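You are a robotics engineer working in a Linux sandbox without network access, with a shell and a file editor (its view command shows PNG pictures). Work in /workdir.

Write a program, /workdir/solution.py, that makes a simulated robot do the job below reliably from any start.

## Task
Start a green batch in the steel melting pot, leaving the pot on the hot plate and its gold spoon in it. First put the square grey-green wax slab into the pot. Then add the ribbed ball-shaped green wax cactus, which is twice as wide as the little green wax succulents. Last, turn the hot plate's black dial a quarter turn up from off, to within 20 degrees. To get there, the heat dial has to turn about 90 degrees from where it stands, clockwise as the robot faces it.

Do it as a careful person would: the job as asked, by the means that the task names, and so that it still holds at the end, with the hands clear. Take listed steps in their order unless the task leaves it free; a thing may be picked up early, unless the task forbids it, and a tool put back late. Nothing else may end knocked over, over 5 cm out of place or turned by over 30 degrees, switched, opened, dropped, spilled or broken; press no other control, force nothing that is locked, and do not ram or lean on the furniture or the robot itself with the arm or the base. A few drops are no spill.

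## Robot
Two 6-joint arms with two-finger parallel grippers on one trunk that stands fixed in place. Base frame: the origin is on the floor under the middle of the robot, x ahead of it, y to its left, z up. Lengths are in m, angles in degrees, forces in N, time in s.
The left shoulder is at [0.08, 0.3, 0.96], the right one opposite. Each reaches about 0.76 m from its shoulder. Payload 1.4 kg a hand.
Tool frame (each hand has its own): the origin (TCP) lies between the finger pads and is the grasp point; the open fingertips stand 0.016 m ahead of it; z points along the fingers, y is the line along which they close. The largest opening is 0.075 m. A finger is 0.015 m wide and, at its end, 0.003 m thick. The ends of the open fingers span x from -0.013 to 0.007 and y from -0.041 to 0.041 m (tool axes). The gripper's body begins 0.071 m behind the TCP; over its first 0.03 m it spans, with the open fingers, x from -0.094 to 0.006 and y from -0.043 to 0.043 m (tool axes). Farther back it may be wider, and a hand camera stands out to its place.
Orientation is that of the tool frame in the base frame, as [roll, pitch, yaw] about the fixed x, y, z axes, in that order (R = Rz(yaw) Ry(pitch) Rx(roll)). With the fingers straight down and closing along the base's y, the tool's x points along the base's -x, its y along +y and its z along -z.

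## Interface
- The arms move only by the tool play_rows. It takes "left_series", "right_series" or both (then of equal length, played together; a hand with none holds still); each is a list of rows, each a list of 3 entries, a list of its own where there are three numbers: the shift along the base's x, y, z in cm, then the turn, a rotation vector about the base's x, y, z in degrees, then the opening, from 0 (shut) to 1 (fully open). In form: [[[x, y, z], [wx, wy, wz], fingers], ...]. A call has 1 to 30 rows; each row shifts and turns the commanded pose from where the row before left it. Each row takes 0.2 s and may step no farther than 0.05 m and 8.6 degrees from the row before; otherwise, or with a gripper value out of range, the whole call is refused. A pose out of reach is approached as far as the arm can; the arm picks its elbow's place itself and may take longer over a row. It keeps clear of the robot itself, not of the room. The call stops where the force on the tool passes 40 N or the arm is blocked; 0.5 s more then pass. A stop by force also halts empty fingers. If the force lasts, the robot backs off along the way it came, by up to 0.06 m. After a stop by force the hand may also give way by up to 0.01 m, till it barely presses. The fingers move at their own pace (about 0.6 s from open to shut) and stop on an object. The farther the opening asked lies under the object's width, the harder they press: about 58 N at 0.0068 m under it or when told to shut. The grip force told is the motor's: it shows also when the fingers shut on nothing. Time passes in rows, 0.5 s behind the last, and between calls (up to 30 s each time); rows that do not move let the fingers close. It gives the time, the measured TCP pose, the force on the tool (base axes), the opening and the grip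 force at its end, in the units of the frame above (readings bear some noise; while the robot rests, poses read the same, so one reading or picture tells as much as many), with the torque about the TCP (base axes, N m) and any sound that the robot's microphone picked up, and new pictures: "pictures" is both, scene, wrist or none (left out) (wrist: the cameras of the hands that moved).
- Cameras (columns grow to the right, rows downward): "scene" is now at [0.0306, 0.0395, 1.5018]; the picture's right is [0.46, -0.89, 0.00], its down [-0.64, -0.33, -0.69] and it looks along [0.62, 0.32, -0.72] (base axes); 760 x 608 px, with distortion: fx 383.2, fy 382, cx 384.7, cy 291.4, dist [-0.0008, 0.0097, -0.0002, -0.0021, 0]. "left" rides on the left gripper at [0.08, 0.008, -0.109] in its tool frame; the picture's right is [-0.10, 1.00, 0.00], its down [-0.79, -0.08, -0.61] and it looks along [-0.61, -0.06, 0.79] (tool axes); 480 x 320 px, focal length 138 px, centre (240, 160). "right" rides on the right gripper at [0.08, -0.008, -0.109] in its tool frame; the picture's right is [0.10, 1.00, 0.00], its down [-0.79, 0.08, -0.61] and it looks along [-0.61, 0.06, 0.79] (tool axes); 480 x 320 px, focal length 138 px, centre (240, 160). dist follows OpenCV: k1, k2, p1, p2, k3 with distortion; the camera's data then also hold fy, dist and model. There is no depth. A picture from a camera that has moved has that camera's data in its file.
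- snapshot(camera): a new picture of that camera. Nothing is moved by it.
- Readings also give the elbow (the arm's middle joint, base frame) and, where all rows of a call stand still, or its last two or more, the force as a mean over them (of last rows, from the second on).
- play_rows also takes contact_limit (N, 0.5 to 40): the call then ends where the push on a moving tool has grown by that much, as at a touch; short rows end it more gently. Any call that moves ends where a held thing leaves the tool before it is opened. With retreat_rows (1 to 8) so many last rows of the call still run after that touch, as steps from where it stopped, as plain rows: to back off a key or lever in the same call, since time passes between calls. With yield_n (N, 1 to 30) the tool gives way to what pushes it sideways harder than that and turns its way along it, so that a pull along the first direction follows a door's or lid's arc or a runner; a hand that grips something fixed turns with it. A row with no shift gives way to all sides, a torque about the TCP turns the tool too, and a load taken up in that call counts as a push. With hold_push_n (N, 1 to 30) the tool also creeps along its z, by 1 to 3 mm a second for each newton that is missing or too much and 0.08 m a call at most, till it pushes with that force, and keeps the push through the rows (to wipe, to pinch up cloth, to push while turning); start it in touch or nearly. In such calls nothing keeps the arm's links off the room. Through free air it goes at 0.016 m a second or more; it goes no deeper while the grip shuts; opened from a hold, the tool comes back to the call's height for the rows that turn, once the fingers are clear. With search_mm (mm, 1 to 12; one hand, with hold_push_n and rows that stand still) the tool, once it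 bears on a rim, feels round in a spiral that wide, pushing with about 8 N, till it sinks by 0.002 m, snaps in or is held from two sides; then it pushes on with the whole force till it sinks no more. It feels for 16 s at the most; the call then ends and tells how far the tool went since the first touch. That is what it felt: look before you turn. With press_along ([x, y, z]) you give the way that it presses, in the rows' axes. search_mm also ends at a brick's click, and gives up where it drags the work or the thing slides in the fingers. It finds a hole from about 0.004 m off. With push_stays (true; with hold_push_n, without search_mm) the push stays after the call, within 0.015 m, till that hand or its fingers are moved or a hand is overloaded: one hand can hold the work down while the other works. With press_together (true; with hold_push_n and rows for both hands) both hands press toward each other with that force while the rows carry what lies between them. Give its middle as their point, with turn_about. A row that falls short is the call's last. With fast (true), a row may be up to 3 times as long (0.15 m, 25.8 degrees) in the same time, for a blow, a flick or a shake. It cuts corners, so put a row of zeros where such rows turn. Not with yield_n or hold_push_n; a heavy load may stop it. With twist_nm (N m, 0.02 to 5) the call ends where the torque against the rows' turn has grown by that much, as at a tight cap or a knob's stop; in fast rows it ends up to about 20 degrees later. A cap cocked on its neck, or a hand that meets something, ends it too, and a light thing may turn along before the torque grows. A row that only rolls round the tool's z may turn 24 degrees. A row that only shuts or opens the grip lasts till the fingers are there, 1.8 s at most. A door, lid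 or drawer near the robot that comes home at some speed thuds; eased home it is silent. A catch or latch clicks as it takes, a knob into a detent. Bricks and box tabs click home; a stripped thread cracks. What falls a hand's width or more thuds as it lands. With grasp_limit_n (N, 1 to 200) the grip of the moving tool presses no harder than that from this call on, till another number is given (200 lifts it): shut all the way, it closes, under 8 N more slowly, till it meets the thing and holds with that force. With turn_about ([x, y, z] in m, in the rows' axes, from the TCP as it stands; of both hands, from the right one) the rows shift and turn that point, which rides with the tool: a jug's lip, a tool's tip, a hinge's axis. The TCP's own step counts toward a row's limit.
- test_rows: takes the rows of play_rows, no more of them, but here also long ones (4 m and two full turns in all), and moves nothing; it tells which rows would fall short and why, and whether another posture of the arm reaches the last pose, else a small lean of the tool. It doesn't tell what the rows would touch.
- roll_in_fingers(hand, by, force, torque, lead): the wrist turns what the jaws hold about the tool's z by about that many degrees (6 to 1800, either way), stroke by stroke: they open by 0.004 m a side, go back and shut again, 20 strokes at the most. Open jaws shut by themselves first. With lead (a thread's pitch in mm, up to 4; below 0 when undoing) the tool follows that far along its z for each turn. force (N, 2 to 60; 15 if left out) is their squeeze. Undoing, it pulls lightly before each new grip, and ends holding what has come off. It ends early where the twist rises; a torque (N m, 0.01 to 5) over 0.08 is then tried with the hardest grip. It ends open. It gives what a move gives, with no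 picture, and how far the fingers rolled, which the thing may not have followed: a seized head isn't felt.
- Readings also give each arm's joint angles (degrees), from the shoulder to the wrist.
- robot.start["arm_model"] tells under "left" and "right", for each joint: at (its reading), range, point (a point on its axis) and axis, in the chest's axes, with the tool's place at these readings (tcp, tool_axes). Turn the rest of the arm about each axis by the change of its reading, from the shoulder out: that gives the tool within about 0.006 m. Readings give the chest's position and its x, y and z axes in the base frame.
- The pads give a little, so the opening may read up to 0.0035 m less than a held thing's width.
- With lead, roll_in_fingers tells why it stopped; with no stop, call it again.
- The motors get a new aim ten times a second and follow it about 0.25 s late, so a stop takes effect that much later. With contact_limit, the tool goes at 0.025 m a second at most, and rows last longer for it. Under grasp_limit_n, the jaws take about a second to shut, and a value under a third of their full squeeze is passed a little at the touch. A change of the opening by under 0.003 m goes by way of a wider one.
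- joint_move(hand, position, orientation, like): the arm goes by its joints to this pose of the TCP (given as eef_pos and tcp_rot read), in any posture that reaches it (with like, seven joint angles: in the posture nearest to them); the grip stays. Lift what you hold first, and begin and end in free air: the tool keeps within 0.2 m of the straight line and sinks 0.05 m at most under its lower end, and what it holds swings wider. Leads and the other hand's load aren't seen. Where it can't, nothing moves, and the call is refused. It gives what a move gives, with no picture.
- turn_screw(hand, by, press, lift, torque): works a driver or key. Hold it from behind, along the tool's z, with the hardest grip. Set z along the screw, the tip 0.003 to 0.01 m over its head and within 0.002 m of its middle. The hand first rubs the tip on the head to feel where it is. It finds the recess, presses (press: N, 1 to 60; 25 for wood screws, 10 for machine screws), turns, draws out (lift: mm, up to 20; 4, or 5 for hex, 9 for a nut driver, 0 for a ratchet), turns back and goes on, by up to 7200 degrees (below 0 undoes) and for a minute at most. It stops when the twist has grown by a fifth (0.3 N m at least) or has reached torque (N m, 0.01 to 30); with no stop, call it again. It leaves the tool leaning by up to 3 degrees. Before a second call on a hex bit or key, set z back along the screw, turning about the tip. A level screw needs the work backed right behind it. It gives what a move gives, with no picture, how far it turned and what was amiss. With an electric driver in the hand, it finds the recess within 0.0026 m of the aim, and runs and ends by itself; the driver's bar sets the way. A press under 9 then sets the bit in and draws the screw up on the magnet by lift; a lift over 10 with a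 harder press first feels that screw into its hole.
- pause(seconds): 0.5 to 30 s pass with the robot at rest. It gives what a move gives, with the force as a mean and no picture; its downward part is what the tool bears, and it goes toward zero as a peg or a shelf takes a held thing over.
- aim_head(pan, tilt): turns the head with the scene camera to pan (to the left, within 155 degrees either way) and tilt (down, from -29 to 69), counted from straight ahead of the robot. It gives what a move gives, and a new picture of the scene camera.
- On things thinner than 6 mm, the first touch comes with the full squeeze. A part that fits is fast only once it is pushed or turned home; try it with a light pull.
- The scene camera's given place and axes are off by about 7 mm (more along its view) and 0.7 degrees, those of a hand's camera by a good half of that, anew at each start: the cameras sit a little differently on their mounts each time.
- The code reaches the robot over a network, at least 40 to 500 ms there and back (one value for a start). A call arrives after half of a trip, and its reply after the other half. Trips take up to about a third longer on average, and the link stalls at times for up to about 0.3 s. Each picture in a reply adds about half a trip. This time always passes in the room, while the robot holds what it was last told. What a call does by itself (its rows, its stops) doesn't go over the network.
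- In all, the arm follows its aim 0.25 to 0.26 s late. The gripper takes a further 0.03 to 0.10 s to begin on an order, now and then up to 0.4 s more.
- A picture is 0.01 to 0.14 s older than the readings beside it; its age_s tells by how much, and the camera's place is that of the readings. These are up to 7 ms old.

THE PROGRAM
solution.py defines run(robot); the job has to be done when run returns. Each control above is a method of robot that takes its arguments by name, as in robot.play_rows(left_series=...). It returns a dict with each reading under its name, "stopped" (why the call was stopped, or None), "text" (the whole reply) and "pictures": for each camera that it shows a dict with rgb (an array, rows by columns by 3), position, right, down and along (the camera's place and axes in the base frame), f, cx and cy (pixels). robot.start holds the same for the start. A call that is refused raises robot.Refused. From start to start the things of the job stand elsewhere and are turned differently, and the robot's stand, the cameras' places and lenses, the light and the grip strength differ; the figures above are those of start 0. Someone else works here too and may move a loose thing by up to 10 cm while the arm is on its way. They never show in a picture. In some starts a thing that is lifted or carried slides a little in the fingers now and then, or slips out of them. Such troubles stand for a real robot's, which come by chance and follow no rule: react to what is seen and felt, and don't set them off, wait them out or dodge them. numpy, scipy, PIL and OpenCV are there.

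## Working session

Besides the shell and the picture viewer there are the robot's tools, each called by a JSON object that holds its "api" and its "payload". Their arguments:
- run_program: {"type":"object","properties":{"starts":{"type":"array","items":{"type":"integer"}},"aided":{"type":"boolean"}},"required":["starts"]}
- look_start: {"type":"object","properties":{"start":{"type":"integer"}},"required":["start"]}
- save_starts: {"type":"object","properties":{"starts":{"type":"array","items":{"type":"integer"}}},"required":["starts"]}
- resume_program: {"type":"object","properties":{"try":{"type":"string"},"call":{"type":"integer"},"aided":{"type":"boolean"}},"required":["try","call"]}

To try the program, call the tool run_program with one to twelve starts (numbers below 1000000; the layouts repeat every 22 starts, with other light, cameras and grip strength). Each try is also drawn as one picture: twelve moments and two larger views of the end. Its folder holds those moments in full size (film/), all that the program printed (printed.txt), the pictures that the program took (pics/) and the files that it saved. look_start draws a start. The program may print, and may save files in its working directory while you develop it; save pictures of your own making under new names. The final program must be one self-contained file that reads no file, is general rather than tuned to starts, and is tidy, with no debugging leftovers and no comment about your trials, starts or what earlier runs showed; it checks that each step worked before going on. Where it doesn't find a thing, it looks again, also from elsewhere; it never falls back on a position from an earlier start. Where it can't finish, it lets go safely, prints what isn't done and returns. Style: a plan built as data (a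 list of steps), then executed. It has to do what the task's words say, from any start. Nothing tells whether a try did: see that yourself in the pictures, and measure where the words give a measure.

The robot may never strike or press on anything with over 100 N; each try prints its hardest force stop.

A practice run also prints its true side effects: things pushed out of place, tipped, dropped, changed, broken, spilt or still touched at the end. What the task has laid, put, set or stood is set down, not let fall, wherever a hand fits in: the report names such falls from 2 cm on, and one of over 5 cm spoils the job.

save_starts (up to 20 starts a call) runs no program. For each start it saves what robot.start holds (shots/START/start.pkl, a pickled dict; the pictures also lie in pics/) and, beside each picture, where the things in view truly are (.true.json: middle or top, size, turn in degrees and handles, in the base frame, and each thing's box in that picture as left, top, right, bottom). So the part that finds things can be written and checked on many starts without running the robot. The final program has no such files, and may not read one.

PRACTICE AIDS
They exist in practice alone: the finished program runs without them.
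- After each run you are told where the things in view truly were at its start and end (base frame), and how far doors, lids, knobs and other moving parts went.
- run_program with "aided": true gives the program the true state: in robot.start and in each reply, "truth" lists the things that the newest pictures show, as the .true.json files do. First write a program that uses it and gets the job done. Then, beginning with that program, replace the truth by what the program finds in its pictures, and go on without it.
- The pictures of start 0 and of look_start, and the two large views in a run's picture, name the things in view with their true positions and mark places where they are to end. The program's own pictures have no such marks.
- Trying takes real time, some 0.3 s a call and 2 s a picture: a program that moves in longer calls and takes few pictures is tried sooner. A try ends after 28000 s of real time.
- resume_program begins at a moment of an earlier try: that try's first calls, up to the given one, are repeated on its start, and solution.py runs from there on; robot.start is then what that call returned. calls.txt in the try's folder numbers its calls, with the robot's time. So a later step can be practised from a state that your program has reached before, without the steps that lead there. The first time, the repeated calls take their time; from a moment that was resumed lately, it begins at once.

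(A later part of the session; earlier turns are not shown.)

```bash
cd /workdir; cat src/c_view.py src/d_hand.py
```

```text
# ---------------------------------------------------------------- pictures

class View:
    """A picture with the pose and lens of the camera that took it."""

    def __init__(self, picture):
        self.rgb = np.asarray(picture["rgb"], np.float32)
        self.grey = self.rgb.mean(2)
        self.pos = np.array(picture["position"], float)
        axes = np.stack([picture["right"], picture["down"], picture["along"]], 1)
        self.R = Rotation.from_matrix(axes).as_matrix()
        self.K = np.array([[picture["f"], 0, picture["cx"] - 0.5],
                           [0, picture.get("fy", picture["f"]), picture["cy"] - 0.5], [0, 0, 1]])
        self.dist = np.array(picture.get("dist", np.zeros(5)), float)
        self.hidden = np.zeros(self.grey.shape, np.uint8)   # pixels covered by the hand
        self.tcp, self.error = self.pos, np.eye(3)   # error: from the hand's read axes to its true ones

    def project(self, points):
        c = (np.asarray(points, float) - self.pos) @ self.R
        x, y = np.moveaxis(c[..., :2] / np.maximum(c[..., 2:], 1e-3), -1, 0)
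        if self.dist.any():
            k1, k2, p1, p2, k3 = self.dist
            r = np.minimum(x * x + y * y, 3)
            g = 1 + r * (k1 + r * (k2 + r * k3))
            x, y = x * g + 2 * p1 * x * y + p2 * (r + 2 * x * x), y * g + p1 * (r + 2 * y * y) + 2 * p2 * x * y
        return np.stack([self.K[0, 0] * x + self.K[0, 2], self.K[1, 1] * y + self.K[1, 2]], -1)

    def rays(self, pixels):
        xy = cv2.undistortPoints(np.array(pixels, float).reshape(-1, 1, 2), self.K, self.dist).reshape(-1, 2)
        return unit(np.c_[xy, np.ones(len(xy))] @ self.R.T)

    def on_level(self, pixels, z):
        """Where the pixels' rays meet the height z."""
        d = self.rays(pixels)
        return self.pos + d * ((z - self.pos[2]) / np.minimum(d[:, 2], -1e-3))[:, None]

    def sees(self, pixels):
        h, w = self.grey.shape
        u, v = np.moveaxis(np.round(pixels).astype(int), -1, 0)
        inside = (u > 0) & (u < w - 1) & (v > 0) & (v < h - 1)
        return inside & (self.hidden[v.clip(0, h - 1), u.clip(0, w - 1)] == 0)

    def mask(self, points, grow=0):
        """The pixels covered by the convex hull of the points."""
        mask = np.zeros_like(self.hidden)
        cv2.fillConvexPoly(mask, cv2.convexHull(self.project(points).clip(-2000, 2000).round().astype(np.int32)), 1)
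        return cv2.dilate(mask, np.ones((2 * grow + 1,) * 2, np.uint8))

    def correct(self, rotation):
        """Turn the camera, and the hand that bears it, about the TCP."""
        self.pos = self.tcp + rotation @ (self.pos - self.tcp)
        self.R, self.error = rotation @ self.R, rotation @ self.error


def sample(image, pixels):
    return ndimage.map_coordinates(image, [pixels[..., 1], pixels[..., 0]], order=1, mode="nearest")


def softened(misses, scale):
    """Residuals in which misses beyond the scale count for little."""
    return np.sign(misses) * scale * np.sqrt(np.log1p((misses / scale) ** 2))


class Lines:
    """A picture's straight edges, most of which run along the room's three axes."""

    def __init__(self, view, ignore=lambda pixels: False):
        image = (255 * (view.grey / 255) ** 0.7).astype(np.uint8)
        found = cv2.createLineSegmentDetector(cv2.LSD_REFINE_STD, 0.8, 0.6, 1.2).detect(image)[0]
        ends = np.zeros((1, 2, 2)) if found is None else found.reshape(-1, 2, 2).astype(float)
        a, b, length = view.rays(ends[:, 0]), view.rays(ends[:, 1]), np.linalg.norm(ends[:, 0] - ends[:, 1], axis=1)
        keep = (length > 14) & view.sees(ends.mean(1)) & np.logical_not(ignore(ends.mean(1)))
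        self.normal, self.middle, self.length = unit(np.cross(a, b))[keep], unit(a + b)[keep], length[keep]
        self.noise = np.radians(0.25) + 0.35 / self.length

    def slant(self, axes):
        """By how much each edge misses each of these axes."""
        return self.normal @ axes / np.sqrt(np.maximum(1 - (self.middle @ axes) ** 2, 0.05))

    def support(self, axes):
        return np.exp(-0.5 * (np.abs(self.slant(axes)).min(-1) / (self.noise + 0.009)) ** 2) @ self.length / 40

    def room_yaw(self):
        """The room's yaw, up to quarter turns."""
        yaws = np.arange(0, 90, 0.25)
        return yaws[ndimage.gaussian_filter1d(self.support(turn(yaws[:, None] * UP)), 3, mode="wrap").argmax()]

    def camera_error(self, yaw, spread):
        """The small rotation of the camera, of about this spread, that lines the edges up with the room."""
        def axes(w):
            return turn(-w) @ turn([0, 0, yaw])

        def residuals(w):
            miss = self.slant(axes(w))[rows, axis] / self.noise[rows]
            return np.r_[softened(miss, 1), 1.5 * w / spread]

        grid = spread * lattice((6, 6, 6), 1) / 2.5
        w = grid[np.argmax(self.support(axes(grid)) - 0.5 * ((grid / spread) ** 2).sum(1))]
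        for _ in range(3):
            off = np.abs(self.slant(axes(w)))
            rows = np.flatnonzero(off.min(1) < 3 * self.noise + 0.009)
            axis = off.argmin(1)[rows]
            w = least_squares(residuals, w).x
        return turn(w)


def hull_edges(view, points):
    """Index pairs that run round the outline of a convex body in the picture."""
    order = cv2.convexHull(view.project(points).astype(np.float32), returnPoints=False).ravel()
    return np.c_[order, np.roll(order, -1)]


def trace(view, image, ends, reach):
    """Look across projected edges for the steepest fall of the image from inside to outside.

    Gives, for places along the edges: the edge's index, the share along it, the outward
    normal, the pixel found and the steepness there."""
    span = ends[:, 1] - ends[:, 0]
    length = np.linalg.norm(span, axis=1)
    arc = np.arange(0.5, length.sum(), max(1.5, length.sum() / 200))
    edge = np.searchsorted(np.cumsum(length), arc)
    share = 1 - (np.cumsum(length)[edge] - arc) / length[edge]
    normal = unit(span[edge, ::-1] * [1, -1])
    start = ends[edge, 0] + share[:, None] * span[edge]
    steps = np.arange(-reach - 2, reach + 2.1, 0.5)
    pixels = start[:, None] + steps[:, None] * normal[:, None]
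    fall = -ndimage.gaussian_filter1d(sample(image, pixels), 1.5, axis=1, order=1, mode="nearest")
    k = 4 + np.argmax((fall * np.exp(-0.5 * (steps / reach) ** 2))[:, 4:-4], 1)
    before, peak, after = (fall[np.arange(len(k)), k + i] for i in (-1, 0, 1))
    offset = steps[k] + 0.5 * np.clip(0.5 * (after - before) / np.maximum(2 * peak - before - after, 1e-6), -1, 1)
    found = start + offset[:, None] * normal
    ok = view.sees(start) & view.sees(found) & (peak > 0)
    return edge[ok], share[ok], normal[ok], found[ok], peak[ok]


Fit = namedtuple("Fit", "x agreement")


def fit_outlines(parts, guess, spread, reaches=(6, 4, 2.5, 2), marks=lambda x: []):
    """Fit a model's parameters so that its edges lie on edges in pictures.

    Each part is (view, image, points(x), edges); edges=None takes the outline of a convex body.
    The agreement is the share of the visible edges that were found where the model has them."""
    guess, spread = np.array(guess, float), np.array(spread, float)
    x = guess
    for reach in reaches:
        traced = []
        for view, image, points, edges in parts:
            edges = hull_edges(view, points(x)) if edges is None else edges
            edge, share, normal, found, peak = trace(view, image, view.project(points(x))[edges], reach)
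            if len(edge):
                weight = np.minimum(peak / np.percentile(peak, 60), 1)
                traced.append((view, points, edges[edge], share[:, None], normal, found, weight))
        if sum(len(t[2]) for t in traced) < 12:
            return Fit(x, 0.0)
        weights = np.concatenate([t[-1] for t in traced])

        def misses(x):
            out = []
            for view, points, pairs, share, normal, found, _ in traced:
                ends = view.project(points(x))[pairs]
                out.append(((ends[:, 0] * (1 - share) + ends[:, 1] * share - found) * normal).sum(1))
            return np.concatenate(out)

        def residuals(x):
            return np.r_[weights * softened(misses(x), reach / 4), 3 * np.array(marks(x)), (x - guess) / spread]

        x = least_squares(residuals, x, x_scale=spread, max_nfev=12).x
    return Fit(x, float(np.mean((np.abs(misses(x)) < 1) & (weights > 0.25))))


# ---------------------------------------------------------------- the hand and its camera

TIP = 0.016          # how far the fingertips stand ahead of the TCP
UNDERSIDE = 0.007    # tool x of the fingers' straight edge, on the camera's side
FINGER = np.array([  # a finger's outline as the hand camera sees it; y counts from its pad
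    [UNDERSIDE, 0.0224, -0.0602], [UNDERSIDE, 0.0217, -0.0476], [UNDERSIDE, 0.0057, -0.0099],
    [UNDERSIDE, 0.0009, TIP], [UNDERSIDE, 0.0, TIP], [-0.0054, 0.0, TIP], [-0.0476, 0.0021, -0.03]])


def finger_outlines(gap):
    one = FINGER + [0, gap / 2, 0]
    return np.vstack([one, one * [1, -1, 1]])


def calibrate_mount(shots):
    """The hand camera's true place on the hand, from the outline of the fingers.

    shots are (picture, TCP, tool axes, gap), taken against a plain wall."""
    parts = []
    for picture, p, R, gap in shots:
        view = View(picture)
        view.pos, view.R = R.T @ (view.pos - p), R.T @ view.R
        chain = np.arange(6 if gap > 0.03 else 4)
        edges = np.vstack([np.c_[chain + 1, chain], np.c_[chain + 7, chain + 8]])

        def points(x, gap=gap, eye=view.pos):
            return eye + (finger_outlines(gap) - eye - x[:3]) @ turn(x[3:])

        parts.append((view, -view.grey, points, edges))
    fit = fit_outlines(parts, np.zeros(6), [0.004, 0.004, 0.006, 0.4, 0.4, 0.4], reaches=(14, 8, 5, 3, 2))
    if fit.agreement < 0.6:
        return None
    return view.pos + fit.x[:3], turn(fit.x[3:]) @ view.R


def hand_view(shot, mount):
    """The hand camera's view, with the hand itself masked."""
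    picture, p, R, gap = shot
    view = View(picture)
    view.tcp, view.pos, view.R = p, p + R @ mount[0], R @ mount[1]
    finger = np.vstack([FINGER, [[-0.094, 0.0, -0.06], [-0.094, 0.022, -0.06]]]) + [0, gap / 2, 0]
    plate = np.array([[x, y, z] for x in (0.008, -0.094) for y in (-0.047, 0.047) for z in (-0.06, -0.092)])
    motor = np.vstack([circle(0.032, z, 8) for z in (-0.092, -0.14)]) - [0.044, 0, 0]
    for part in (finger, finger * [1, -1, 1], plate, motor):
        view.hidden |= view.mask(p + part @ R.T, grow=2)
    return view


def level(view, desk, askew, spread):
    """Take the view's true orientation from the room's edges.

    Left out are the bodies in askew and all that stands to the right of the desk."""
    mask = sum(view.mask(body, grow=6) for body in askew)
    corner = desk.to_base([-0.12, -0.22, 0]) - view.pos

    def ignore(pixels):
        return (sample(mask, pixels) > 0) | (np.cross(corner, view.rays(pixels))[:, 2] < 0)

    view.correct(Lines(view, ignore).camera_error(desk.yaw, spread))


class Desk:
    """The desk's frame: origin at the dial's pivot, x into the desk, y along it to the left."""

    def __init__(self, origin, yaw):
        self.origin, self.yaw, self.axes = np.array(origin, float), yaw, turn([0, 0, yaw])

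    def to_base(self, points):
        return self.origin + np.asarray(points) @ self.axes.T

    def from_base(self, points):
        return (np.asarray(points) - self.origin) @ self.axes
```

```bash
cd /workdir; cat src/e_find.py
```

```text
# ---------------------------------------------------------------- the hot plate and the pot

TABLE = 0.75
DIAL_HEIGHT = 0.028
DIAL_RADIUS = 0.0145
DIAL_FACE = -0.0165
DIAL_STEP = 50.4                               # between the figures on the dial's side
BURNER = np.array([0.074, 0.030, 0.0262])      # middle of the burner's foot, in the desk's frame
BURNER_RADIUS = 0.053
MARKS = [((0.0039, 0.0745, -0.0006), 0.6, 1.1),    # yellow triangle, red lamp and orange sticker:
         ((0.0044, 0.0560, 0.0095), -0.4, 0.3),    # place on the housing and range of hue
         ((0.0245, 0.0780, 0.0271), 0.25, 0.62)]
POT_RIM = TABLE + 0.130
POT_DEPTH = 0.062
POT_INNER, POT_OUTER = 0.0555, 0.063
HANDLE_LENGTH, HANDLE_HALF_WIDTH = 0.177, 0.0155


def round_dial(radius, x, angles):
    """Points round the dial's axis in the desk's frame; angles run clockwise from the top."""
    a = np.radians(angles)
    return np.stack(np.broadcast_arrays(x, -radius * np.sin(a), radius * np.cos(a)), -1)


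def brightness(view, points):
    """Log brightness at the points; NaN where they are not seen."""
    pixels = view.project(points)
    return np.where(view.sees(pixels), np.log(sample(view.grey, pixels) + 15), np.nan)


def contrast(light, dark, most):
    return np.nan_to_num(np.clip(light - dark, -most, most)).mean(-1) / most


def best_offset(score, half, step):
    """The offset in a box with the highest score, searched coarsely and then finely."""
    offsets = lattice(half, step)
    scores = np.concatenate([score(part) for part in np.array_split(offsets, 1 + len(offsets) // 4000)])
    fine = lattice(step * (np.array(half) > 0), step / 2)
    offsets = (offsets[np.argsort(scores)[-20:], None] + fine).reshape(-1, 3)
    scores = score(offsets)
    return offsets[scores.argmax()], scores.max()


def spot_hot_plate(view, desk, half, step):
    """Search for the black dial and the black burner on their white housing."""
    top, front = np.arange(-110, 31, 20), heading(np.arange(120, 221, 12.5))
    pairs = [(round_dial(0.026, 0.003, top), round_dial(0.009, -0.008, top)),
             (BURNER + 0.061 * front, BURNER + 0.05 * front + 0.006 * UP)]

    def score(offsets):
        return np.minimum(*[contrast(*[brightness(view, desk.to_base(p) + offsets[:, None]) for p in pair], 1.2)
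                            for pair in pairs])

    offset, best = best_offset(score, half, step)
    return Desk(desk.origin + offset, desk.yaw), best


def warm_spots(view):
    """Centres and hues (0 red, 1 yellow) of the small warm-coloured spots in a picture."""
    red, green, blue = np.moveaxis(cv2.GaussianBlur(view.rgb, (0, 0), 0.7), -1, 0)
    warmth = np.log((red + 10) / (blue + 10))
    warmth -= cv2.resize(ndimage.median_filter(warmth[::4, ::4], 15), warmth.shape[::-1])
    labels = ndimage.label(warmth > 0.2)[0]
    spots = [[-99, -99, -9]]
    for label, (rows, cols) in enumerate(ndimage.find_objects(labels), 1):
        if min(rows.start, cols.start) < 4 or rows.stop > len(red) - 4 or cols.stop > len(red[0]) - 4:
            continue
        box = np.s_[rows.start - 4:rows.stop + 4, cols.start - 4:cols.stop + 4]
        core = labels[box] == label
        if 3 <= core.sum() < 1500:
            near = ndimage.binary_dilation(core, iterations=2)
            weight = (red[box] - blue[box] * np.median((red[box] / (blue[box] + 0.1))[~near])) * near
            row, col = ndimage.center_of_mass(np.maximum(weight - 0.15 * weight.max(), 1e-6))
            hue = (green[box] - blue[box])[core].sum() / (red[box] - blue[box])[core].sum()
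            spots.append([col + cols.start - 4, row + rows.start - 4, hue])
    return np.array(spots)


def fit_hot_plate(view, desk, spots):
    """Fit dial, burner and marks, starting from this desk.  Gives the fit and its merit."""
    ring = np.arange(0, 360, 7.5)
    dial = np.vstack([round_dial(DIAL_RADIUS, DIAL_FACE, ring), round_dial(0.018, 0.002, ring)])
    front = BURNER + BURNER_RADIUS * heading(np.arange(100, 241, 5.0))
    chain = np.c_[np.arange(1, len(front)), np.arange(len(front) - 1)]
    seen = []
    for (place, _, _), pixels in zip(MARKS, spots):
        away = np.linalg.norm(pixels - view.project(desk.to_base(place)), axis=1)
        if away.min(initial=99) < 0.008 * view.K[0, 0] / np.linalg.norm(desk.to_base(place) - view.pos):
            seen.append((place, pixels[away.argmin()]))

    def placed(points):
        return lambda x: desk.origin + x[:3] + np.asarray(points) @ (turn(x[3:]) @ desk.axes).T

    def marks(x):
        return np.ravel([view.project(placed(place)(x)) - pixel for place, pixel in seen])

    fit = fit_outlines([(view, -view.grey, placed(dial), None), (view, -view.grey, placed(front), chain)],
                       np.zeros(6), [0.01] * 3 + [0.7] * 3, (5, 3, 2), marks=marks)
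    hits = np.sum(np.linalg.norm(np.reshape(marks(fit.x), (-1, 2)), axis=1) < 2)
    return np.r_[desk.origin + fit.x[:3], fit.x[3:]], fit.agreement + 0.15 * hits


def measure_hot_plate(view, desk, half):
    """The desk's frame as this hand view has it.  Also corrects the view's orientation."""
    warm = warm_spots(view)
    spots = [warm[(warm[:, 2] > low) & (warm[:, 2] < high), :2] for _, low, high in MARKS]
    sightings = [(i, np.eye(3) - np.outer(ray, ray), view.pos - desk.to_base(MARKS[i][0]))
                 for i, pixels in enumerate(spots) if len(pixels) for ray in view.rays(pixels)]
    offsets = [np.zeros(3)]
    for (i, A, a), (j, B, b) in combinations(sightings, 2):
        if i != j:
            offset, miss = np.linalg.lstsq(np.vstack([A, B]), np.r_[A @ a, B @ b], rcond=None)[:2]
            offsets += [offset] if miss.sum() < 0.002 ** 2 and np.abs(offset).max() < 1.5 * half else []
    guesses = [Desk(desk.origin + offset, desk.yaw) for offset in offsets[:4]]
    if len(guesses) == 1:
        guesses += [spot_hot_plate(view, desk, (half,) * 3, 0.004)[0]]
    x, merit = max((fit_hot_plate(view, guess, spots) for guess in guesses),
                   key=lambda fit: fit[1] - 0.1 * np.linalg.norm(fit[0][:3] - desk.origin) / half)
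    DEBUG.append((len(guesses), round(float(merit), 2)))
    if merit < 0.55:
        return None
    back = turn(-x[3:])
    view.correct(back)
    return Desk(view.tcp + back @ (x[:3] - view.tcp), desk.yaw)


def read_dial(view, desk):
    """The dial's angle, up to whole steps of its scale, from the white figures on its side."""
    eye = desk.from_base(view.pos)
    facing = np.degrees(np.arctan2(-eye[1], eye[2]))
    angles = facing + np.arange(-42.0, 43)

    def band(front, back):
        points = round_dial(DIAL_RADIUS + 0.001, np.linspace(front, back, 8)[:, None], angles)
        return sample(view.grey, view.project(desk.to_base(points))).mean(0)

    figures, gleam = band(-0.0075, -0.0025), band(-0.0125, -0.0105)
    profile = figures - 0.7 * np.minimum(gleam, figures)
    phase, taper = 2 * np.pi * angles / DIAL_STEP, np.cos(np.radians(1.6 * (angles - facing)))
    waves = np.c_[np.cos(phase), np.sin(phase), np.ones(len(phase))]
    (cos, sin, _), miss = np.linalg.lstsq(waves * taper[:, None], profile * taper, rcond=None)[:2]
    clearness = 1 - miss.sum() / np.sum(((profile - profile.mean()) * taper) ** 2)
    DEBUG.append(round(float(clearness), 2))
    return np.arctan2(sin, cos) * DIAL_STEP / (2 * np.pi) if clearness > 0.4 else None


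def rim_directions(view, rim):
    """Directions from the pot's middle: all round, and those in which the inner wall is seen."""
    far = bearing(rim - view.pos)
    return heading(far + np.arange(-180, 181, 7.5)), heading(far + np.arange(-112.5, 113, 7.5))


def spot_pot(view, guess, half, step):
    """Search for the pot's rim: a ring that is lighter than what lies on either side."""
    around, wall = rim_directions(view, guess)

    def score(offsets):
        def ring(directions, radius, z):
            return brightness(view, guess + offsets[:, None] + radius * directions + z * UP)

        inner = contrast(ring(wall, POT_INNER + 0.003, -0.001), ring(wall, POT_INNER - 0.003, -0.005), 0.5)
        flange = ring(around, POT_OUTER - 0.002, 0)
        outer = contrast(flange, ring(around, POT_OUTER + 0.004, -0.001), 0.3)
        black_inside = np.maximum(contrast(flange - 0.7, ring(around, 0.03, 0), 0.3), 0)   # as the burner is
        return 0.6 * inner + 0.4 * outer - (black_inside if view.dist.any() else 0)

    offset, best = best_offset(score, half, step)
    DEBUG.append(round(float(best), 2))
    return guess + offset if best > (0.25 if view.dist.any() else 0.42) else None


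def measure_pot(view, guess, half):
    """The middle of the pot's rim as this hand view has it."""
    centre = spot_pot(view, guess, (half,) * 3, 0.003) if half else guess
    if centre is None:
        return None
    around, wall = rim_directions(view, centre)

    def arc(points):
        chain = np.c_[np.arange(len(points) - 1), np.arange(1, len(points))]
        return view, view.grey, lambda x: centre + x[:3] + points @ turn([x[3], x[4], 0]).T, chain

    fit = fit_outlines([arc(POT_INNER * wall - 0.002 * UP), arc(POT_OUTER * around[::-1] - 0.001 * UP)],
                       np.zeros(5), [0.004] * 3 + [0.4] * 2, (3, 2, 2) if half else (5, 3, 2))
    DEBUG.append((round(fit.agreement, 2), (fit.x[:3] * 1000).round(1).tolist()))
    return centre + fit.x[:3] if fit.agreement > 0.35 else None


def line_strength(view, image, points, across):
    """How much the image stands out along thin lines; points and across end in (n, 3)."""
    pixels = [view.project(points + k * across) for k in (0, -1, 1)]
    middle, left, right = (sample(image, p) for p in pixels)
    rise = np.minimum(middle - left, middle - right)
    return np.where(view.sees(pixels[0]), rise, 0)


def find_handle(view, rim):
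    """A score for each whole degree: does the pot's two-wire handle point that way?"""
    out = heading(np.arange(360.0))[:, None]
    side = np.cross(UP, out)
    along = np.linspace(POT_OUTER + 0.004, HANDLE_LENGTH - 0.012, 30)[:, None]
    light = np.log(view.grey + 15)
    pink = np.log((view.rgb[..., 0] + 15) / (view.rgb[..., 1] + 15))
    wires = []
    for sign in (-1, 1):
        wire = rim + along * out + sign * HANDLE_HALF_WIDTH * side - 0.004 * UP
        rises = [line_strength(view, image, wire, 0.005 * side) for image in (light, -light, 3 * pink)]
        wires.append(ndimage.maximum_filter1d(np.clip(np.max(rises, 0), 0, 0.25).mean(1), 3, mode="wrap"))
    return ndimage.gaussian_filter1d(np.minimum(*wires), 1.0, mode="wrap")


def find_spoon(view, rim):
    """The spoon's lower and upper end, from the rim's middle, and how clearly it is seen."""
    red, green, blue = np.moveaxis(np.log(view.rgb + 15), -1, 0)
    gold = np.minimum(red, green + 0.25) - blue
    out = heading(np.arange(0, 360, 1.5))[:, None, None]
    aside = np.arange(-0.03, 0.031, 0.003)[:, None, None]
    low = -0.02 * out + aside * np.cross(UP, out) - (POT_DEPTH - 0.002) * UP
    span = POT_INNER * out + 0.002 * UP - low
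    shaft = rim + low + np.linspace(0.3, 1.35, 24)[:, None] * span
    across = 0.006 * unit(np.cross(span, rim - view.pos))
    score = np.clip(line_strength(view, gold, shaft, across), 0, 0.4).mean(-1)
    score *= np.sqrt(np.linalg.norm(np.cross(unit(span), unit(rim - view.pos)), axis=-1))[..., 0]
    i, j = np.unravel_index(score.argmax(), score.shape)
    return np.array([low[i, j, 0], low[i, j, 0] + 0.135 * unit(span[i, j, 0])]), score[i, j]


DEBUG = []
```

```bash
cd /workdir; cat src/f_wax.py src/g_release.py
```

```text
# ---------------------------------------------------------------- the wax

SLAB_SIDE, SLAB_HEIGHT = 0.056, 0.019
CACTUS_RADIUS, CACTUS_HEIGHT = 0.026, 0.028

Pose = namedtuple("Pose", "p R")   # of a piece of wax: the middle of its underside, and its axes


def rounded_square(side, z, corner=0.011):
    quarters = [(side / 2 - corner) * np.sqrt(2) * heading(a + 45.0) + corner * heading(a + np.linspace(0, 90, 5))
                for a in (0, 90, 180, 270)]
    return np.vstack(quarters) + z * UP


def balanced(view, around):
    """The picture without its colour cast, judged by the grey and white table tops."""
    h, w = view.grey.shape
    pixels = np.stack(np.meshgrid(np.arange(2, w, 5), np.arange(2, h, 5)), -1).reshape(-1, 2)
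    colours = np.log(cv2.blur(view.rgb, (5, 5))[pixels[:, 1], pixels[:, 0]] + 1)
    near = np.linalg.norm(view.on_level(pixels, TABLE) - around, axis=1) < 0.3
    tints = (colours - colours[:, 1:2])[near & view.sees(pixels) & (colours.min(1) > 4.2) & (colours.max(1) < 5.5)]
    cast = np.zeros(3)
    for width in (0.15, 0.08, 0.05):
        close = np.abs(tints - cast).max(1) < width
        if close.sum() > 30:
            cast = np.median(tints[close], 0)
    return view.rgb * np.exp(-cast).astype(np.float32)


class Slab:
    name = "wax slab"
    width, height = SLAB_SIDE, SLAB_HEIGHT
    opening, squeeze, tilt = 0.075, 25, 0   # how it is gripped
    overreach, clearance = 0.004, 0.002     # of the fingertips: past its middle, over its underside
    greener = 0.07                          # least change in the pot's look that it makes
    outline = rounded_square(SLAB_SIDE, SLAB_HEIGHT)
    body = np.vstack([outline, lattice((0.025, 0.025, 0), 0.008)])

    @staticmethod
    def pixels(rgb):
        red, green, blue = np.moveaxis(np.log(cv2.GaussianBlur(rgb, (0, 0), 1.3) + 5), -1, 0)
        return (green - blue > 0.085) & (green - blue < 0.33) & (green - red > -0.005) & (green - red < 0.15)

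    @staticmethod
    def edge_image(rgb):
        red, green, blue = np.moveaxis(rgb, -1, 0)
        return np.maximum(2 * green - red - blue, -5) + 0.1 * green

    @staticmethod
    def judge(view, blob):
        """The pose of a slab that would show as this blob, and how badly its size fits."""
        flat = view.on_level(np.argwhere(blob)[:, ::-1], TABLE + SLAB_HEIGHT)[:, :2]
        centre, size, yaw = cv2.minAreaRect(flat.astype(np.float32))
        misfit = np.abs(np.log((np.array(size) + 1e-6) / (SLAB_SIDE + 0.003))).max()
        return Pose(np.array([*centre, TABLE]), turn([0, 0, yaw])), misfit


class Cactus:
    name = "wax cactus"
    width, height = 2 * CACTUS_RADIUS, CACTUS_HEIGHT
    opening, squeeze, tilt = 0.069, 20, 28
    overreach, clearance = -0.004, 0.0
    greener = 0.15
    outline = np.vstack([circle(CACTUS_RADIUS * r, CACTUS_HEIGHT * z, 24) for r, z in
                         [(0.96, 0.02), (1, 0.2), (0.95, 0.45), (0.8, 0.72), (0.58, 0.91), (0.3, 1)]])
    body = np.vstack([outline[::2], lattice((0.017, 0.017, 0), 0.008)])

    @staticmethod
    def pixels(rgb):
        red, green, blue = np.moveaxis(np.log(cv2.GaussianBlur(rgb, (0, 0), 1.0) + 8), -1, 0)
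        return (green - red > 0.2) & (green - blue > 0.15)

    @staticmethod
    def edge_image(rgb):
        red, green, blue = np.moveaxis(rgb, -1, 0)
        return np.clip((green - np.maximum(red, blue)) / np.sqrt(green + 10), 0, 2.5)

    @staticmethod
    def judge(view, blob):
        """The pose of a cactus that would show as this blob, and how badly its size fits."""
        depth = ndimage.distance_transform_edt(ndimage.binary_fill_holes(blob))
        pixel = np.argwhere(depth > 0.9 * depth.max()).mean(0)[::-1]
        centre = view.on_level([pixel], TABLE + 0.4 * CACTUS_HEIGHT)[0]
        pose = Pose(np.array([*centre[:2], TABLE]), np.eye(3))
        expected = cv2.distanceTransform(view.mask(pose.p + Cactus.outline), cv2.DIST_L2, 5).max()
        return pose, abs(np.log(depth.max() / max(expected, 1)))


def spot_wax(view, wax, around, radius, tolerance):
    """The blob of this wax's colour whose size fits best, as a pose on the table."""
    rgb = balanced(view, around)
    mask = cv2.morphologyEx(wax.pixels(rgb).astype(np.uint8), cv2.MORPH_CLOSE, np.ones((3, 3)))
    mask = cv2.morphologyEx(mask & (1 - view.hidden), cv2.MORPH_OPEN, np.ones((3, 3)))
    count, labels, stats, centres = cv2.connectedComponentsWithStats(mask)
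    near = np.linalg.norm(view.on_level(centres, TABLE) - around, axis=1) < radius
    found = [wax.judge(view, labels == i) for i in range(1, count) if near[i] and stats[i, cv2.CC_STAT_AREA] > 50]
    DEBUG.append(sorted(round(float(f[1]), 2) for f in found)[:3])
    pose, misfit = min(found, key=lambda f: f[1], default=(None, 9))
    return pose if misfit < tolerance else None


def measure_wax(view, wax, last):
    """The pose of a piece of wax that lies where it was seen last, or not far from there."""
    image = wax.edge_image(balanced(view, last.p))

    def fitted(guess):
        fit = fit_outlines([(view, image, lambda x: guess.p + x[:3] + wax.outline @ (turn(x[3] * UP) @ guess.R).T, None)],
                           np.zeros(4), [0.02, 0.02, 0.02, 10], (8, 6, 4, 2.5, 2))
        pose = Pose(guess.p + fit.x[:3], turn(fit.x[3] * UP) @ guess.R)
        shown = view.mask(pose.p + wax.outline @ pose.R.T) > view.hidden
        coloured = np.sum(wax.pixels(balanced(view, last.p)) & shown) / max(shown.sum(), 1)
        DEBUG.append((round(fit.agreement, 2), round(float(coloured), 2), round(float(pose.p[2] - TABLE), 3)))
        return pose, fit.agreement * (coloured > 0.4) * (-0.03 < pose.p[2] - TABLE < 0.04)

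    spotted = spot_wax(view, wax, last.p, 0.16, 0.4)
    pose, agreement = max((fitted(guess) for guess in (spotted, last) if guess), key=lambda fit: fit[1])
    return pose if agreement > 0.5 else None


def measure_held(view, wax, held, R):
    """The pose of held wax in the tool frame.  It can slide along the pads and pivot between them."""
    def moved(x):
        return Pose(turn(x[3:]) @ held.p + x[:3], turn(x[3:]) @ held.R)

    def outline(x):
        pose = moved(x)
        return view.tcp + (pose.p + wax.outline @ pose.R.T) @ R.T

    image = wax.edge_image(balanced(view, view.tcp * [1, 1, 0] + TABLE * UP))
    fit = fit_outlines([(view, image, outline, None)], np.zeros(6), [0.006, 0.001, 0.004, 1, 4, 2], (9, 6, 4, 2.5, 2))
    DEBUG.append(("held", round(fit.agreement, 2), (fit.x * [1e3, 1e3, 1e3, 1, 1, 1]).round(1).tolist()))
    return moved(fit.x) if fit.agreement > 0.45 else None


def green_in_pot(view, rim):
    """How green the contents of the pot look."""
    red, green, blue = np.moveaxis(np.log(view.rgb + 10), -1, 0)
    contents = view.mask(rim + circle(0.035, 0.02 - POT_DEPTH)) & view.mask(rim + circle(POT_INNER - 0.003))
    return np.percentile((green - (red + blue) / 2)[contents > view.hidden], 70)


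# ---------------------------------------------------------------- where to let go in the pot

SHELF_FRONT, SHELF_LOW, SHELF_HIGH = 0.18, TABLE + 0.215, TABLE + 0.24

Pot = namedtuple("Pot", "rim handle spoon")   # the rim's middle, the handle's yaw, the spoon's ends


def pot_bodies(pot):
    """Convex bodies that enclose the pot with its spoon, and its handle."""
    bodies = [pot.rim + np.vstack([circle(POT_OUTER + 0.01, z, 12) for z in (0.025, -POT_DEPTH)])]
    if pot.handle is not None:
        box = lattice((1, 1, 1), 1) * [0.06, 0.026, 0.012] + [HANDLE_LENGTH - 0.05, 0, -0.004]
        bodies.append(pot.rim + box @ turn(pot.handle * UP).T)
    return bodies


def hand_points(gap):
    """Points on the fingers, the gripper's body and its camera, in the tool frame."""
    points = []
    for z in np.arange(TIP, -0.066, -0.006):
        thick = np.interp(z, [-0.0476, -0.01, TIP], [0.0225, 0.006, 0.0025])
        back = np.interp(z, [-0.053, -0.045, -0.03, TIP], [-0.094, -0.068, -0.0476, -0.006])
        points += [[x, side * (gap / 2 + t), z] for x in (back, UNDERSIDE) for t in (0, thick) for side in (1, -1)]
    points += [[x, y, z] for x in (0.008, -0.094) for y in np.linspace(-0.045, 0.045, 5) for z in (-0.064, -0.09)]
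    points += [[x, 0.008, -0.122] for x in np.arange(-0.01, 0.08, 0.012)]
    points += [[x, y, z] for x, z in [(0.075, -0.122), (0.09, -0.108), (0.108, -0.126), (0.092, -0.141)]
               for y in (-0.007, 0.023)]
    return np.array(points)


def floor_under(points, pot, side_gap, top_gap, floor):
    """How low points may be lowered over the pot; all heights count from its rim."""
    flat = points[..., :2]
    wall = POT_INNER - 0.002 - side_gap
    bottom = floor + top_gap
    height = np.interp(np.linalg.norm(flat, axis=-1),
                       [wall - 0.012, wall - 0.001, wall, POT_INNER, POT_OUTER + 0.012, POT_OUTER + 0.013],
                       [bottom, max(bottom, 0.015 - POT_DEPTH), -0.002, top_gap + 0.002, top_gap + 0.002, -0.06])
    along, aside = flat @ heading(pot.handle)[:2], flat @ heading(pot.handle + 90)[:2]
    over_handle = (along > POT_OUTER) & (along < HANDLE_LENGTH + 0.015) & (np.abs(aside) < HANDLE_HALF_WIDTH + 0.018)
    height = np.where(over_handle, np.maximum(height, 0.01), height)
    low, span = pot.spoon[0], pot.spoon[1] - pot.spoon[0]
    share = np.clip((flat - low[:2]) @ span[:2] / (span[:2] @ span[:2]), 0, 1)
    over_spoon = np.linalg.norm(flat - low[:2] - share[..., None] * span[:2], axis=-1) < max(side_gap, 0.0045)
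    return np.where(over_spoon, np.maximum(height, low[2] + share * span[2] + 0.002), height)


def plan_release(arm, desk, pot, wax, held, error, floor, near=None):
    """The reachable tool pose that holds the wax lowest in the pot and touches nothing.

    held is the wax's pose in the tool frame; error turns read tool axes into true ones.
    With near, only axes close to those are tried."""
    hand = hand_points(wax.width + 0.002)
    body = held.p + wax.body @ held.R.T
    middle = held.p + held.R[:, 2] * wax.height / 2
    radial = bearing(pot.rim - arm.points[0])
    places = lattice((0.024, 0.024, 0), 0.004)
    options = []
    for swing, tilt, roll in lattice((3, 7, 2), 1) * [10, 3, 12] + [0, 47, 0]:
        R = tool_axes(radial + swing, tilt, roll)
        if near is not None and np.linalg.norm(rotvec(R @ near.T)) > 9.5:
            continue
        tcp = places - R @ middle * [1, 1, 0]
        for points, gaps in ((hand, (0.006, 0.006, -POT_DEPTH)), (body, (0.004, 0.002, floor))):
            cloud = tcp[:, None] + points @ R.T
            lift = (floor_under(cloud, pot, *gaps) - cloud[..., 2]).max(1)
            tcp[:, 2] += lift if points is hand else np.maximum(lift, 0)
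        cloud = pot.rim + tcp[:, None] + hand @ R.T
        under_shelf = ((desk.from_base(cloud)[..., 0] > SHELF_FRONT - 0.012) & (cloud[..., 2] > SHELF_LOW - 0.09)).any(1)
        cost = tcp[:, 2] + (R @ middle)[2] + 0.15 * np.linalg.norm(places, axis=1) + under_shelf
        best = cost.argmin()
        options.append((cost[best] + 6e-5 * (abs(swing) + abs(roll)), tcp[best], R, (swing, tilt, roll)))
    for cost, tcp, R, info in sorted(options, key=lambda option: option[0]):
        if cost < 0 and all(arm.reaches(pot.rim + tcp + h * UP, error.T @ R, 4) for h in (0, 0.025)):
            DEBUG.append(info)
            return tcp, R
    raise Failed("no way into the pot")


# ---------------------------------------------------------------- how to reach the dial

def touch_dial(desk, R, normal, tangent, lift, along):
    """The TCP with the fingers' underside lift over the dial's side, their tips along past the touch."""
    return desk.to_base([-0.0055, 0, 0]) + (DIAL_RADIUS + lift) * normal + along * tangent - R @ [UNDERSIDE, 0, TIP]


def plan_rolling(arm, desk, pot, error):
    """Tool axes that lay the shut fingers on the dial with most room to spare, and the dial's
    normal and clockwise tangent at that place."""
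    hand = hand_points(0)
    hand = hand[hand[:, 2] < -0.02]
    options = []
    for place, slant in lattice((6, 6), 1) * 2 + [44, 34]:
        normal = desk.axes @ round_dial(1, 0, place)
        tangent = np.cross(desk.axes[:, 0], normal)
        along = np.cos(np.radians(slant)) * tangent + np.sin(np.radians(slant)) * desk.axes[:, 0]
        R = np.stack([-normal, np.cross(normal, along), along], 1)
        poses = [touch_dial(desk, R, normal, tangent, *at) for at in ((-0.012, 0.014), (0, 0.014), (0.025, -0.008))]
        cloud = np.vstack([p + hand @ R.T for p in poses[1:]])
        flat, over = (cloud - pot.rim)[:, :2], np.maximum(cloud[:, 2] - pot.rim[2], 0)
        handle = heading(pot.handle)[:2]
        on_handle = np.clip(flat @ handle, 0, HANDLE_LENGTH - HANDLE_HALF_WIDTH)[:, None] * handle
        beside_handle = np.maximum(np.linalg.norm(flat - on_handle, axis=1) - HANDLE_HALF_WIDTH, 0)
        room = min(np.hypot(np.maximum(np.linalg.norm(flat, axis=1) - POT_OUTER, 0), over).min(),
                   np.hypot(beside_handle, cloud[:, 2] - pot.rim[2] + 0.004).min() - 0.004,
                   cloud[:, 2].min() - desk.origin[2] + DIAL_HEIGHT - 0.012, 0.02)
        options.append((room - 2e-4 * np.hypot(place - 44, slant - 33), poses, R, normal, tangent, (place, slant)))
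    for merit, poses, R, normal, tangent, info in sorted(options, key=lambda option: -option[0]):
        if all(arm.reaches(p, error.T @ R, 4) for p in poses):
            DEBUG.append((info, round(merit, 3)))
            return R, normal, tangent
    raise Failed("the dial is out of reach")
```

```bash
cd /workdir; cat src/h_job.py
```

```text
# ---------------------------------------------------------------- the job

PARK = np.array([0.24, 0.52, 1.13])     # out of the head camera's way, fingers against the wall
TRAVEL = TABLE + 0.2                    # TCP height that clears everything on the desk
WORK_AREA = np.array([0.45, 0.25, TABLE])
HEAD_AIMS = [(5, 52), (20, 45), (-10, 45), (10, 62)]


class Job:
    def __init__(self, robot):
        self.robot, self.arm = robot, Arm(robot)
        self.mount = self.desk = self.pot = None
        self.places = {}                # where each piece of wax was seen last
        self.wax = self.held = None     # what the fingers hold, and its pose in the tool frame
        self.picked_at = None           # the hand's pose when it took that wax
        self.greenness = None           # of the pot's contents
        self.errors = [(np.full(6, np.inf), np.eye(3))]   # joint angles and the hand's error, view by view

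    @property
    def error(self):
        """The turn from the hand's read axes to its true ones, as last seen."""
        return self.errors[-1][1]

    # ------------------------------------------------------------ moving and looking

    def radial(self, p):
        return bearing(p - self.arm.points[0])

    def go(self, p, R, **options):
        """Bring the hand to p with the true axes R, or as near to those axes as it reaches."""
        arm = self.arm
        done = arm.move(p, arm.leaned(p, self.error.T @ R), **options)
        stopped = arm.reply["stopped"]
        if not done:
            say("STOP", stopped, arm.p, arm.reply["left_ft_force"], arm.gap)
        if self.wax and not done:
            arm.play([], rest=3)
        if self.wax and arm.gap < 0.5 * self.wax.width:
            name, self.wax, self.held = self.wax.name, None, None
            raise Interrupted("the %s slipped out" % name)
        if not done:
            raise Interrupted("the arm was stopped (%s)" % stopped)

    def shift(self, offset, **options):
        self.go(self.arm.p + offset, self.error @ self.arm.R, straight=True, **options)

    def travel(self, p, R):
        """Go to a pose by way of the free air over the desk."""
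        if self.arm.p[2] < TRAVEL - 0.015:
            self.shift((TRAVEL - self.arm.p[2]) * UP, speed=0.12, rest=0)
        if p[2] < TRAVEL:
            self.go(np.r_[p[:2], TRAVEL], R, rest=0)
        self.go(p, R, straight=p[2] < TRAVEL, speed=0.1 if p[2] < TRAVEL else 0.15, rest=2)

    def park(self):
        self.travel(PARK, tool_axes(50, 65))

    def shot(self):
        arm = self.arm
        reply = self.robot.snapshot(camera="left")
        LOG.append((self.tag, dict(arm.reply, pictures=reply["pictures"], truth=reply.get("truth"), state=self.state())))
        return reply["pictures"]["left"], arm.p, arm.R, arm.gap

    def state(self):
        return dict(mount=self.mount, desk=self.desk and (self.desk.origin, self.desk.yaw), error=self.error,
                    pot=self.pot and tuple(self.pot), held=self.held and tuple(self.held), wax=self.wax and self.wax.name,
                    places={k.name: v and tuple(v) for k, v in self.places.items()})

    def look(self):
        """A levelled view from the hand, with held wax measured and masked.

        The hand's error changes slowly with its joints, so the most similar earlier view is the guess."""
        arm = self.arm
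        view = hand_view(self.shot(), self.mount)
        spreads = [min(0.4 + 0.02 * age + 0.045 * np.linalg.norm(arm.q - q), 2.5)
                   for age, (q, _) in enumerate(reversed(self.errors))]
        view.correct(self.errors[-1 - np.argmin(spreads)][1])
        askew = pot_bodies(self.pot) + [pose.p + wax.body @ pose.R.T for wax, pose in self.places.items() if pose]
        if self.wax:
            R = view.error @ arm.R
            self.held = measure_held(view, self.wax, self.held, R) or self.held
            view.hidden |= view.mask(view.tcp + (self.held.p + self.wax.body @ self.held.R.T) @ R.T, grow=4)
        level(view, self.desk, askew, min(spreads))
        self.errors.append((arm.q, view.error))
        return view

    def head_views(self):
        for pan, tilt in HEAD_AIMS:
            reply = self.robot.aim_head(pan=pan, tilt=tilt)
            LOG.append(("scene", reply))
            yield View(reply["pictures"]["scene"])

    # ------------------------------------------------------------ getting ready

    def calibrate(self):
        self.tag = "cal"
        self.park()
        for _ in range(3):
            shots = []
            for gap in (0, Arm.MAX_GAP):
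                self.arm.set_gap(gap)
                shots.append(self.shot())
            self.mount = calibrate_mount(shots)
            if self.mount:
                return
            self.shift(0.03 * UP)
        raise Failed("the hand camera does not show the fingers")

    def survey(self):
        for view in self.head_views():
            yaw = Lines(view).room_yaw()
            desk, score = max((spot_hot_plate(view, Desk(WORK_AREA + DIAL_HEIGHT * UP, facing), (0.45, 0.42, 0), 0.006)
                               for facing in (yaw, yaw - 90)), key=lambda found: found[1])
            rim = spot_pot(view, np.r_[desk.to_base(BURNER)[:2], POT_RIM], (0.07, 0.07, 0), 0.003)
            say("survey", yaw, desk.origin, score, rim)
            if score > 0.6 and rim is not None:
                self.desk, self.pot = desk, Pot(rim, None, None)
                self.places = {wax: spot_wax(view, wax, WORK_AREA, 0.5, 0.26) for wax in (Slab, Cactus)}
                return
        raise Failed("the hot plate and its pot are not in sight")

    # ------------------------------------------------------------ the pot

    def over_pot(self, back, up, tilt):
        """A pose from which the hand camera looks into the pot, clear of the shelf."""
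        rim = self.pot.rim
        p, R = rim - back * heading(self.radial(rim)) + up * UP, tool_axes(self.radial(rim), tilt)
        depth = self.desk.from_base(p + hand_points(self.arm.gap) @ R.T)[:, 0].max()
        return p - max(depth - SHELF_FRONT + 0.035, 0) * self.desk.axes[:, 0], R

    def find_pot(self, back, up, tilt):
        """Look at the pot from above; if it is not where it was, look more widely."""
        for half in (0.03, 0.06, 0.11):
            self.travel(*self.over_pot(back, up, tilt))
            view = self.look()
            rim = measure_pot(view, self.pot.rim, half)
            say("pot", rim is not None and rim - self.pot.rim, rotvec(view.error))
            if rim is not None:
                self.pot = self.pot._replace(rim=rim)
                return view
            back, up = back + 0.03, up + 0.01
        raise Failed("the pot is not in sight")

    def look_into_pot(self):
        """Update the pot and its spoon.  Gives the view."""
        view = self.find_pot(0.03, 0.11, 45)
        spoon, clearness = find_spoon(view, self.pot.rim)
        if clearness > 0.1 or self.pot.spoon is None:
            self.pot = self.pot._replace(spoon=spoon)
        say("spoon", bearing(spoon[1] - spoon[0]), clearness, green_in_pot(view, self.pot.rim))
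        return view

    def inspect_pot(self):
        self.tag = "handle"
        scores = 0
        for pose in ((0.14, 0.09, 30), (0.09, 0.13, 30)):
            view = self.find_pot(*pose)
            scores = scores + find_handle(view, self.pot.rim)
        in_the_way = np.abs(wrap(np.arange(360) - self.radial(self.pot.rim))) > 70
        self.pot = self.pot._replace(handle=np.argmax(scores * in_the_way))
        say("handle", self.pot.handle, scores[self.pot.handle], (scores * in_the_way * (np.abs(wrap(np.arange(360) - self.pot.handle)) > 12)).max())
        self.tag = "empty"
        view = self.look_into_pot()
        self.greenness = green_in_pot(view, self.pot.rim)

    # ------------------------------------------------------------ the wax

    def search(self, wax):
        self.park()
        for view in self.head_views():
            self.places[wax] = spot_wax(view, wax, WORK_AREA, 0.5, 0.3)
            if self.places[wax]:
                return
        raise Failed("the %s is not in sight" % wax.name)

    def grasp_pose(self, wax, azimuth):
        """TCP and axes with the fingertips just over the table, on both sides of the wax."""
        pose = self.places[wax]
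        if wax is Slab:
            azimuth += wrap(bearing(pose.R[:, 0]) - azimuth, 90)
        R = tool_axes(azimuth, wax.tilt)
        return pose.p + wax.overreach * heading(azimuth) + wax.clearance * UP - R @ [UNDERSIDE, 0, TIP], R

    def approach(self, wax):
        """Close in on the wax, look by look.  False if it is lost from sight."""
        azimuth = self.radial(self.places[wax].p) if wax is Slab else self.desk.yaw - 20
        p, R = self.grasp_pose(wax, azimuth)
        self.travel(p - 0.12 * R[:, 2], R)
        distance = 0.12
        for _ in range(7):
            view = self.look()
            last, self.places[wax] = self.places[wax], measure_wax(view, wax, self.places[wax])
            say("look", distance, self.places[wax] and self.places[wax].p - last.p, rotvec(view.error))
            if self.places[wax] is None:
                return False
            p, R = self.grasp_pose(wax, azimuth)
            aside = np.linalg.norm(np.cross(p - self.arm.p, R[:, 2]))
            if distance < 0.1 and aside < 0.006:
                self.go(p, R, straight=True, speed=0.05, exact=True)
                return True
            if distance < 0.1 and aside > 0.02:
                self.shift(-0.06 * R[:, 2])
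            distance = 0.12 if aside > 0.035 else 0.045
            self.go(p - distance * R[:, 2], R, straight=True, speed=0.08, exact=distance < 0.1)
        return False

    def pick(self, wax):
        arm = self.arm
        for _ in range(4):
            self.tag = "pick " + wax.name
            if self.places[wax] is None:
                self.search(wax)
            arm.set_gap(wax.opening)
            if not self.approach(wax):
                self.places[wax] = None
                continue
            R, pose = self.error @ arm.R, self.places[wax]
            self.tag = "open"; self.shot()
            arm.relax()
            arm.set_gap(0, grasp_limit_n=wax.squeeze)
            arm.play([], rest=5)
            say("grip", arm.gap, arm.reply["left_gripper_force"], R.T @ (pose.p - arm.p))
            if abs(arm.gap - wax.width + 0.003) < 0.01:
                self.wax, self.held = wax, Pose(R.T @ (pose.p - arm.p) * [1, 0, 1], R.T @ pose.R)
                self.places[wax], self.picked_at = None, (arm.p, R)
                self.tag = "shut"; self.shot()
                self.shift(0.02 * UP, speed=0.05, rest=0)
                self.shift(-0.09 * R[:, 2], speed=0.1)
                self.tag = "lifted"; self.look()
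                say("lifted", arm.gap, self.held.p)
                return
            arm.set_gap(wax.opening)
            self.shift(-0.1 * R[:, 2], speed=0.08)
        raise Failed("the %s could not be picked up" % wax.name)

    def put_in_pot(self, floor):
        arm, wax = self.arm, self.wax
        self.tag = "over " + wax.name
        self.look_into_pot()
        R = None
        for height, half in ((0.04, 0.015), (0.012, 0)):
            tcp, R = plan_release(arm, self.desk, self.pot, wax, self.held, self.error, floor, R)
            lowest = (tcp + (self.held.p + wax.body @ self.held.R.T) @ R.T)[:, 2].min()
            say("plan", tcp, lowest, self.held.p)
            self.tag = "down %.3f" % height
            self.go(self.pot.rim + tcp + (height - lowest) * UP, R, straight=True, speed=0.05, exact=True)
            view = self.look()
            rim = measure_pot(view, self.pot.rim, half)
            say(self.tag, rim is not None and rim - self.pot.rim, rotvec(view.error), arm.p - self.pot.rim - tcp)
            if rim is not None:
                self.pot = self.pot._replace(rim=rim)
        self.go(self.pot.rim + tcp + 0.018 * UP, R, straight=True, speed=0.04, exact=True)
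        self.tag = "half"; self.shot()
        self.go(self.pot.rim + tcp, R, straight=True, speed=0.03)
        self.tag = "bottom"; self.shot()
        say("bottom", arm.p - self.pot.rim - tcp, arm.reply["left_ft_force"])
        self.let_go()

    def let_go(self):
        self.arm.set_gap(self.wax.width + 0.007)
        self.arm.play([], rest=3)
        self.wax = self.held = None
        self.tag = "released"; self.shot()
        self.shift(0.07 * UP, speed=0.05, rest=0)

    def add(self, wax, floor):
        """Bring the wax into the pot, and go on until the pot shows it."""
        for _ in range(6):
            try:
                if not self.wax:
                    self.pick(wax)
                self.put_in_pot(floor)
            except Interrupted as trouble:
                print("Trying again, because %s." % trouble)
                self.tag = "trouble"; self.shot()
                if self.wax or self.arm.p[2] < POT_RIM - POT_DEPTH:
                    continue
            self.tag = "check " + wax.name
            view = self.look_into_pot()
            greenness = green_in_pot(view, self.pot.rim)
            if greenness > self.greenness + wax.greener:
                self.greenness = greenness
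                return
        raise Failed("the %s did not get into the pot" % wax.name)

    def give_up(self):
        """Put back what the fingers hold, and take the hand away."""
        try:
            if self.wax:
                self.travel(*self.picked_at)
                self.let_go()
            self.park()
        except (Failed, self.robot.Refused):
            print("The hand could not be taken away.")

    # ------------------------------------------------------------ the dial

    def see_dial(self, half):
        for attempt in range(3):
            view = self.look()
            desk = measure_hot_plate(view, self.desk, half * (1 + attempt))
            if desk:
                say(self.tag, self.desk.from_base(desk.origin), rotvec(view.error))
                self.desk, self.errors[-1] = desk, (self.arm.q, view.error)
                return view
            self.shift(0.008 * UP - 0.008 * self.desk.axes[:, 0])
        raise Failed("the dial is not in sight")

    def turn_dial(self, target):
        """Roll the dial round with the underside of the shut fingers, stroke by stroke."""
        self.arm.grip = 0
        self.tag = "dial0"
        front = self.desk.to_base([-0.1, 0.03, 0.15]), tool_axes(self.desk.yaw - 30, 45)
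        self.travel(*front)
        self.see_dial(0.04)
        R, normal, tangent = plan_rolling(self.arm, self.desk, self.pot, self.error)

        def go(lift, along, offset=(0, 0, 0), **options):
            self.go(touch_dial(self.desk, R, normal, tangent, lift, along) + self.desk.axes @ offset, R, **options)

        def stroke(first, last, press):
            try:
                go(0.005, first, straight=True, speed=0.05, exact=True)
                go(-press, first, straight=True, speed=0.03, rest=0)
                go(-press, last, straight=True, speed=0.015)
                go(0.01, last, straight=True, speed=0.04, rest=0)
            except Interrupted as trouble:
                print("Trying again, because %s." % trouble)

        try:
            self.tag = "dial1"
            go(0.03, 0.003, (-0.025, 0, 0.025))
            self.see_dial(0.016)
            angle, expected, press, length = 0.0, 0.0, 0.012, 0.009
            for attempt in range(24):
                self.tag = "dial2"
                go(0.012, 0.003, (0, 0, 0.015 + 0.003 * (attempt % 2)), straight=True, speed=0.05, exact=True)
                reading = read_dial(self.see_dial(0.008), self.desk)
                if reading is None:
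                    continue
                progress = wrap(reading - angle - expected, DIAL_STEP) + expected
                angle += progress
                say("angle", angle, [t["now"] for t in LOG[-1][1]["truth"] or [] if t["name"] == "heat dial"], press * 1000, length * 1000)
                if abs(angle - target) < 8:
                    return
                if expected:
                    press = min(press + 0.003 * (progress / expected < 0.5), 0.021)
                    length = np.clip(length * 20 / max(abs(progress), 1), 0.007, 0.012)
                expected = 17 * np.sign(target - angle)
                length = min(length, 0.006 + abs(target - angle) / 3500)
                stroke(*(0.002, 0.002 + length)[::int(np.sign(expected))], press)
            raise Failed("the dial stands at about %.0f degrees" % angle)
        finally:
            go(0.03, 0.003, (-0.025, 0, 0.025), straight=True, speed=0.06, rest=0)
            self.go(*front)


PLAN = [
    ("check the hand camera", Job.calibrate, {}),
    ("find the hot plate, the pot and the wax", Job.survey, {}),
    ("look at the pot", Job.inspect_pot, {}),
    ("put the slab into the pot", Job.add, {"wax": Slab, "floor": -POT_DEPTH}),
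    ("put the cactus into the pot", Job.add, {"wax": Cactus, "floor": SLAB_HEIGHT + 0.006 - POT_DEPTH}),
    ("turn the dial a quarter turn up", Job.turn_dial, {"target": 90}),
    ("take the hand away", Job.park, {}),
]


def run(robot):
    job = Job(robot)
    try:
        for index, (name, step, arguments) in enumerate(PLAN):
            try:
                step(job, **arguments)
            except (Failed, robot.Refused) as trouble:
                job.give_up()
                print("Stopped, because %s. Not done: %s." % (trouble, "; ".join(step[0] for step in PLAN[index:])))
                return
        print("Done.")
    finally:
        import pickle
        pickle.dump(LOG, open("log.pkl", "wb"))
        pickle.dump(PLAYS, open("plays.pkl", "wb"))
        open("say.txt", "w").write("\n".join(SAID))


LOG, SAID, PLAYS = [], [], []


def say(*things):
    def show(t):
        if isinstance(t, (np.ndarray, list)) and len(t) and not isinstance(t[0], (str, list, tuple)):
            t = np.array(t, float)
            return str((t * 1000 if np.abs(t).max() < 0.15 else t).round(3 if 0.15 <= np.abs(t).max() < 1.0 else 1).tolist()).replace(" ", "")
        return "%.3f" % t if isinstance(t, float) else str(t)
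    SAID.append(" ".join(map(show, things)) + "   | " + str(DEBUG).replace("np.float64", "").replace("np.int64", "").replace(" ", ""))
    DEBUG.clear()
```

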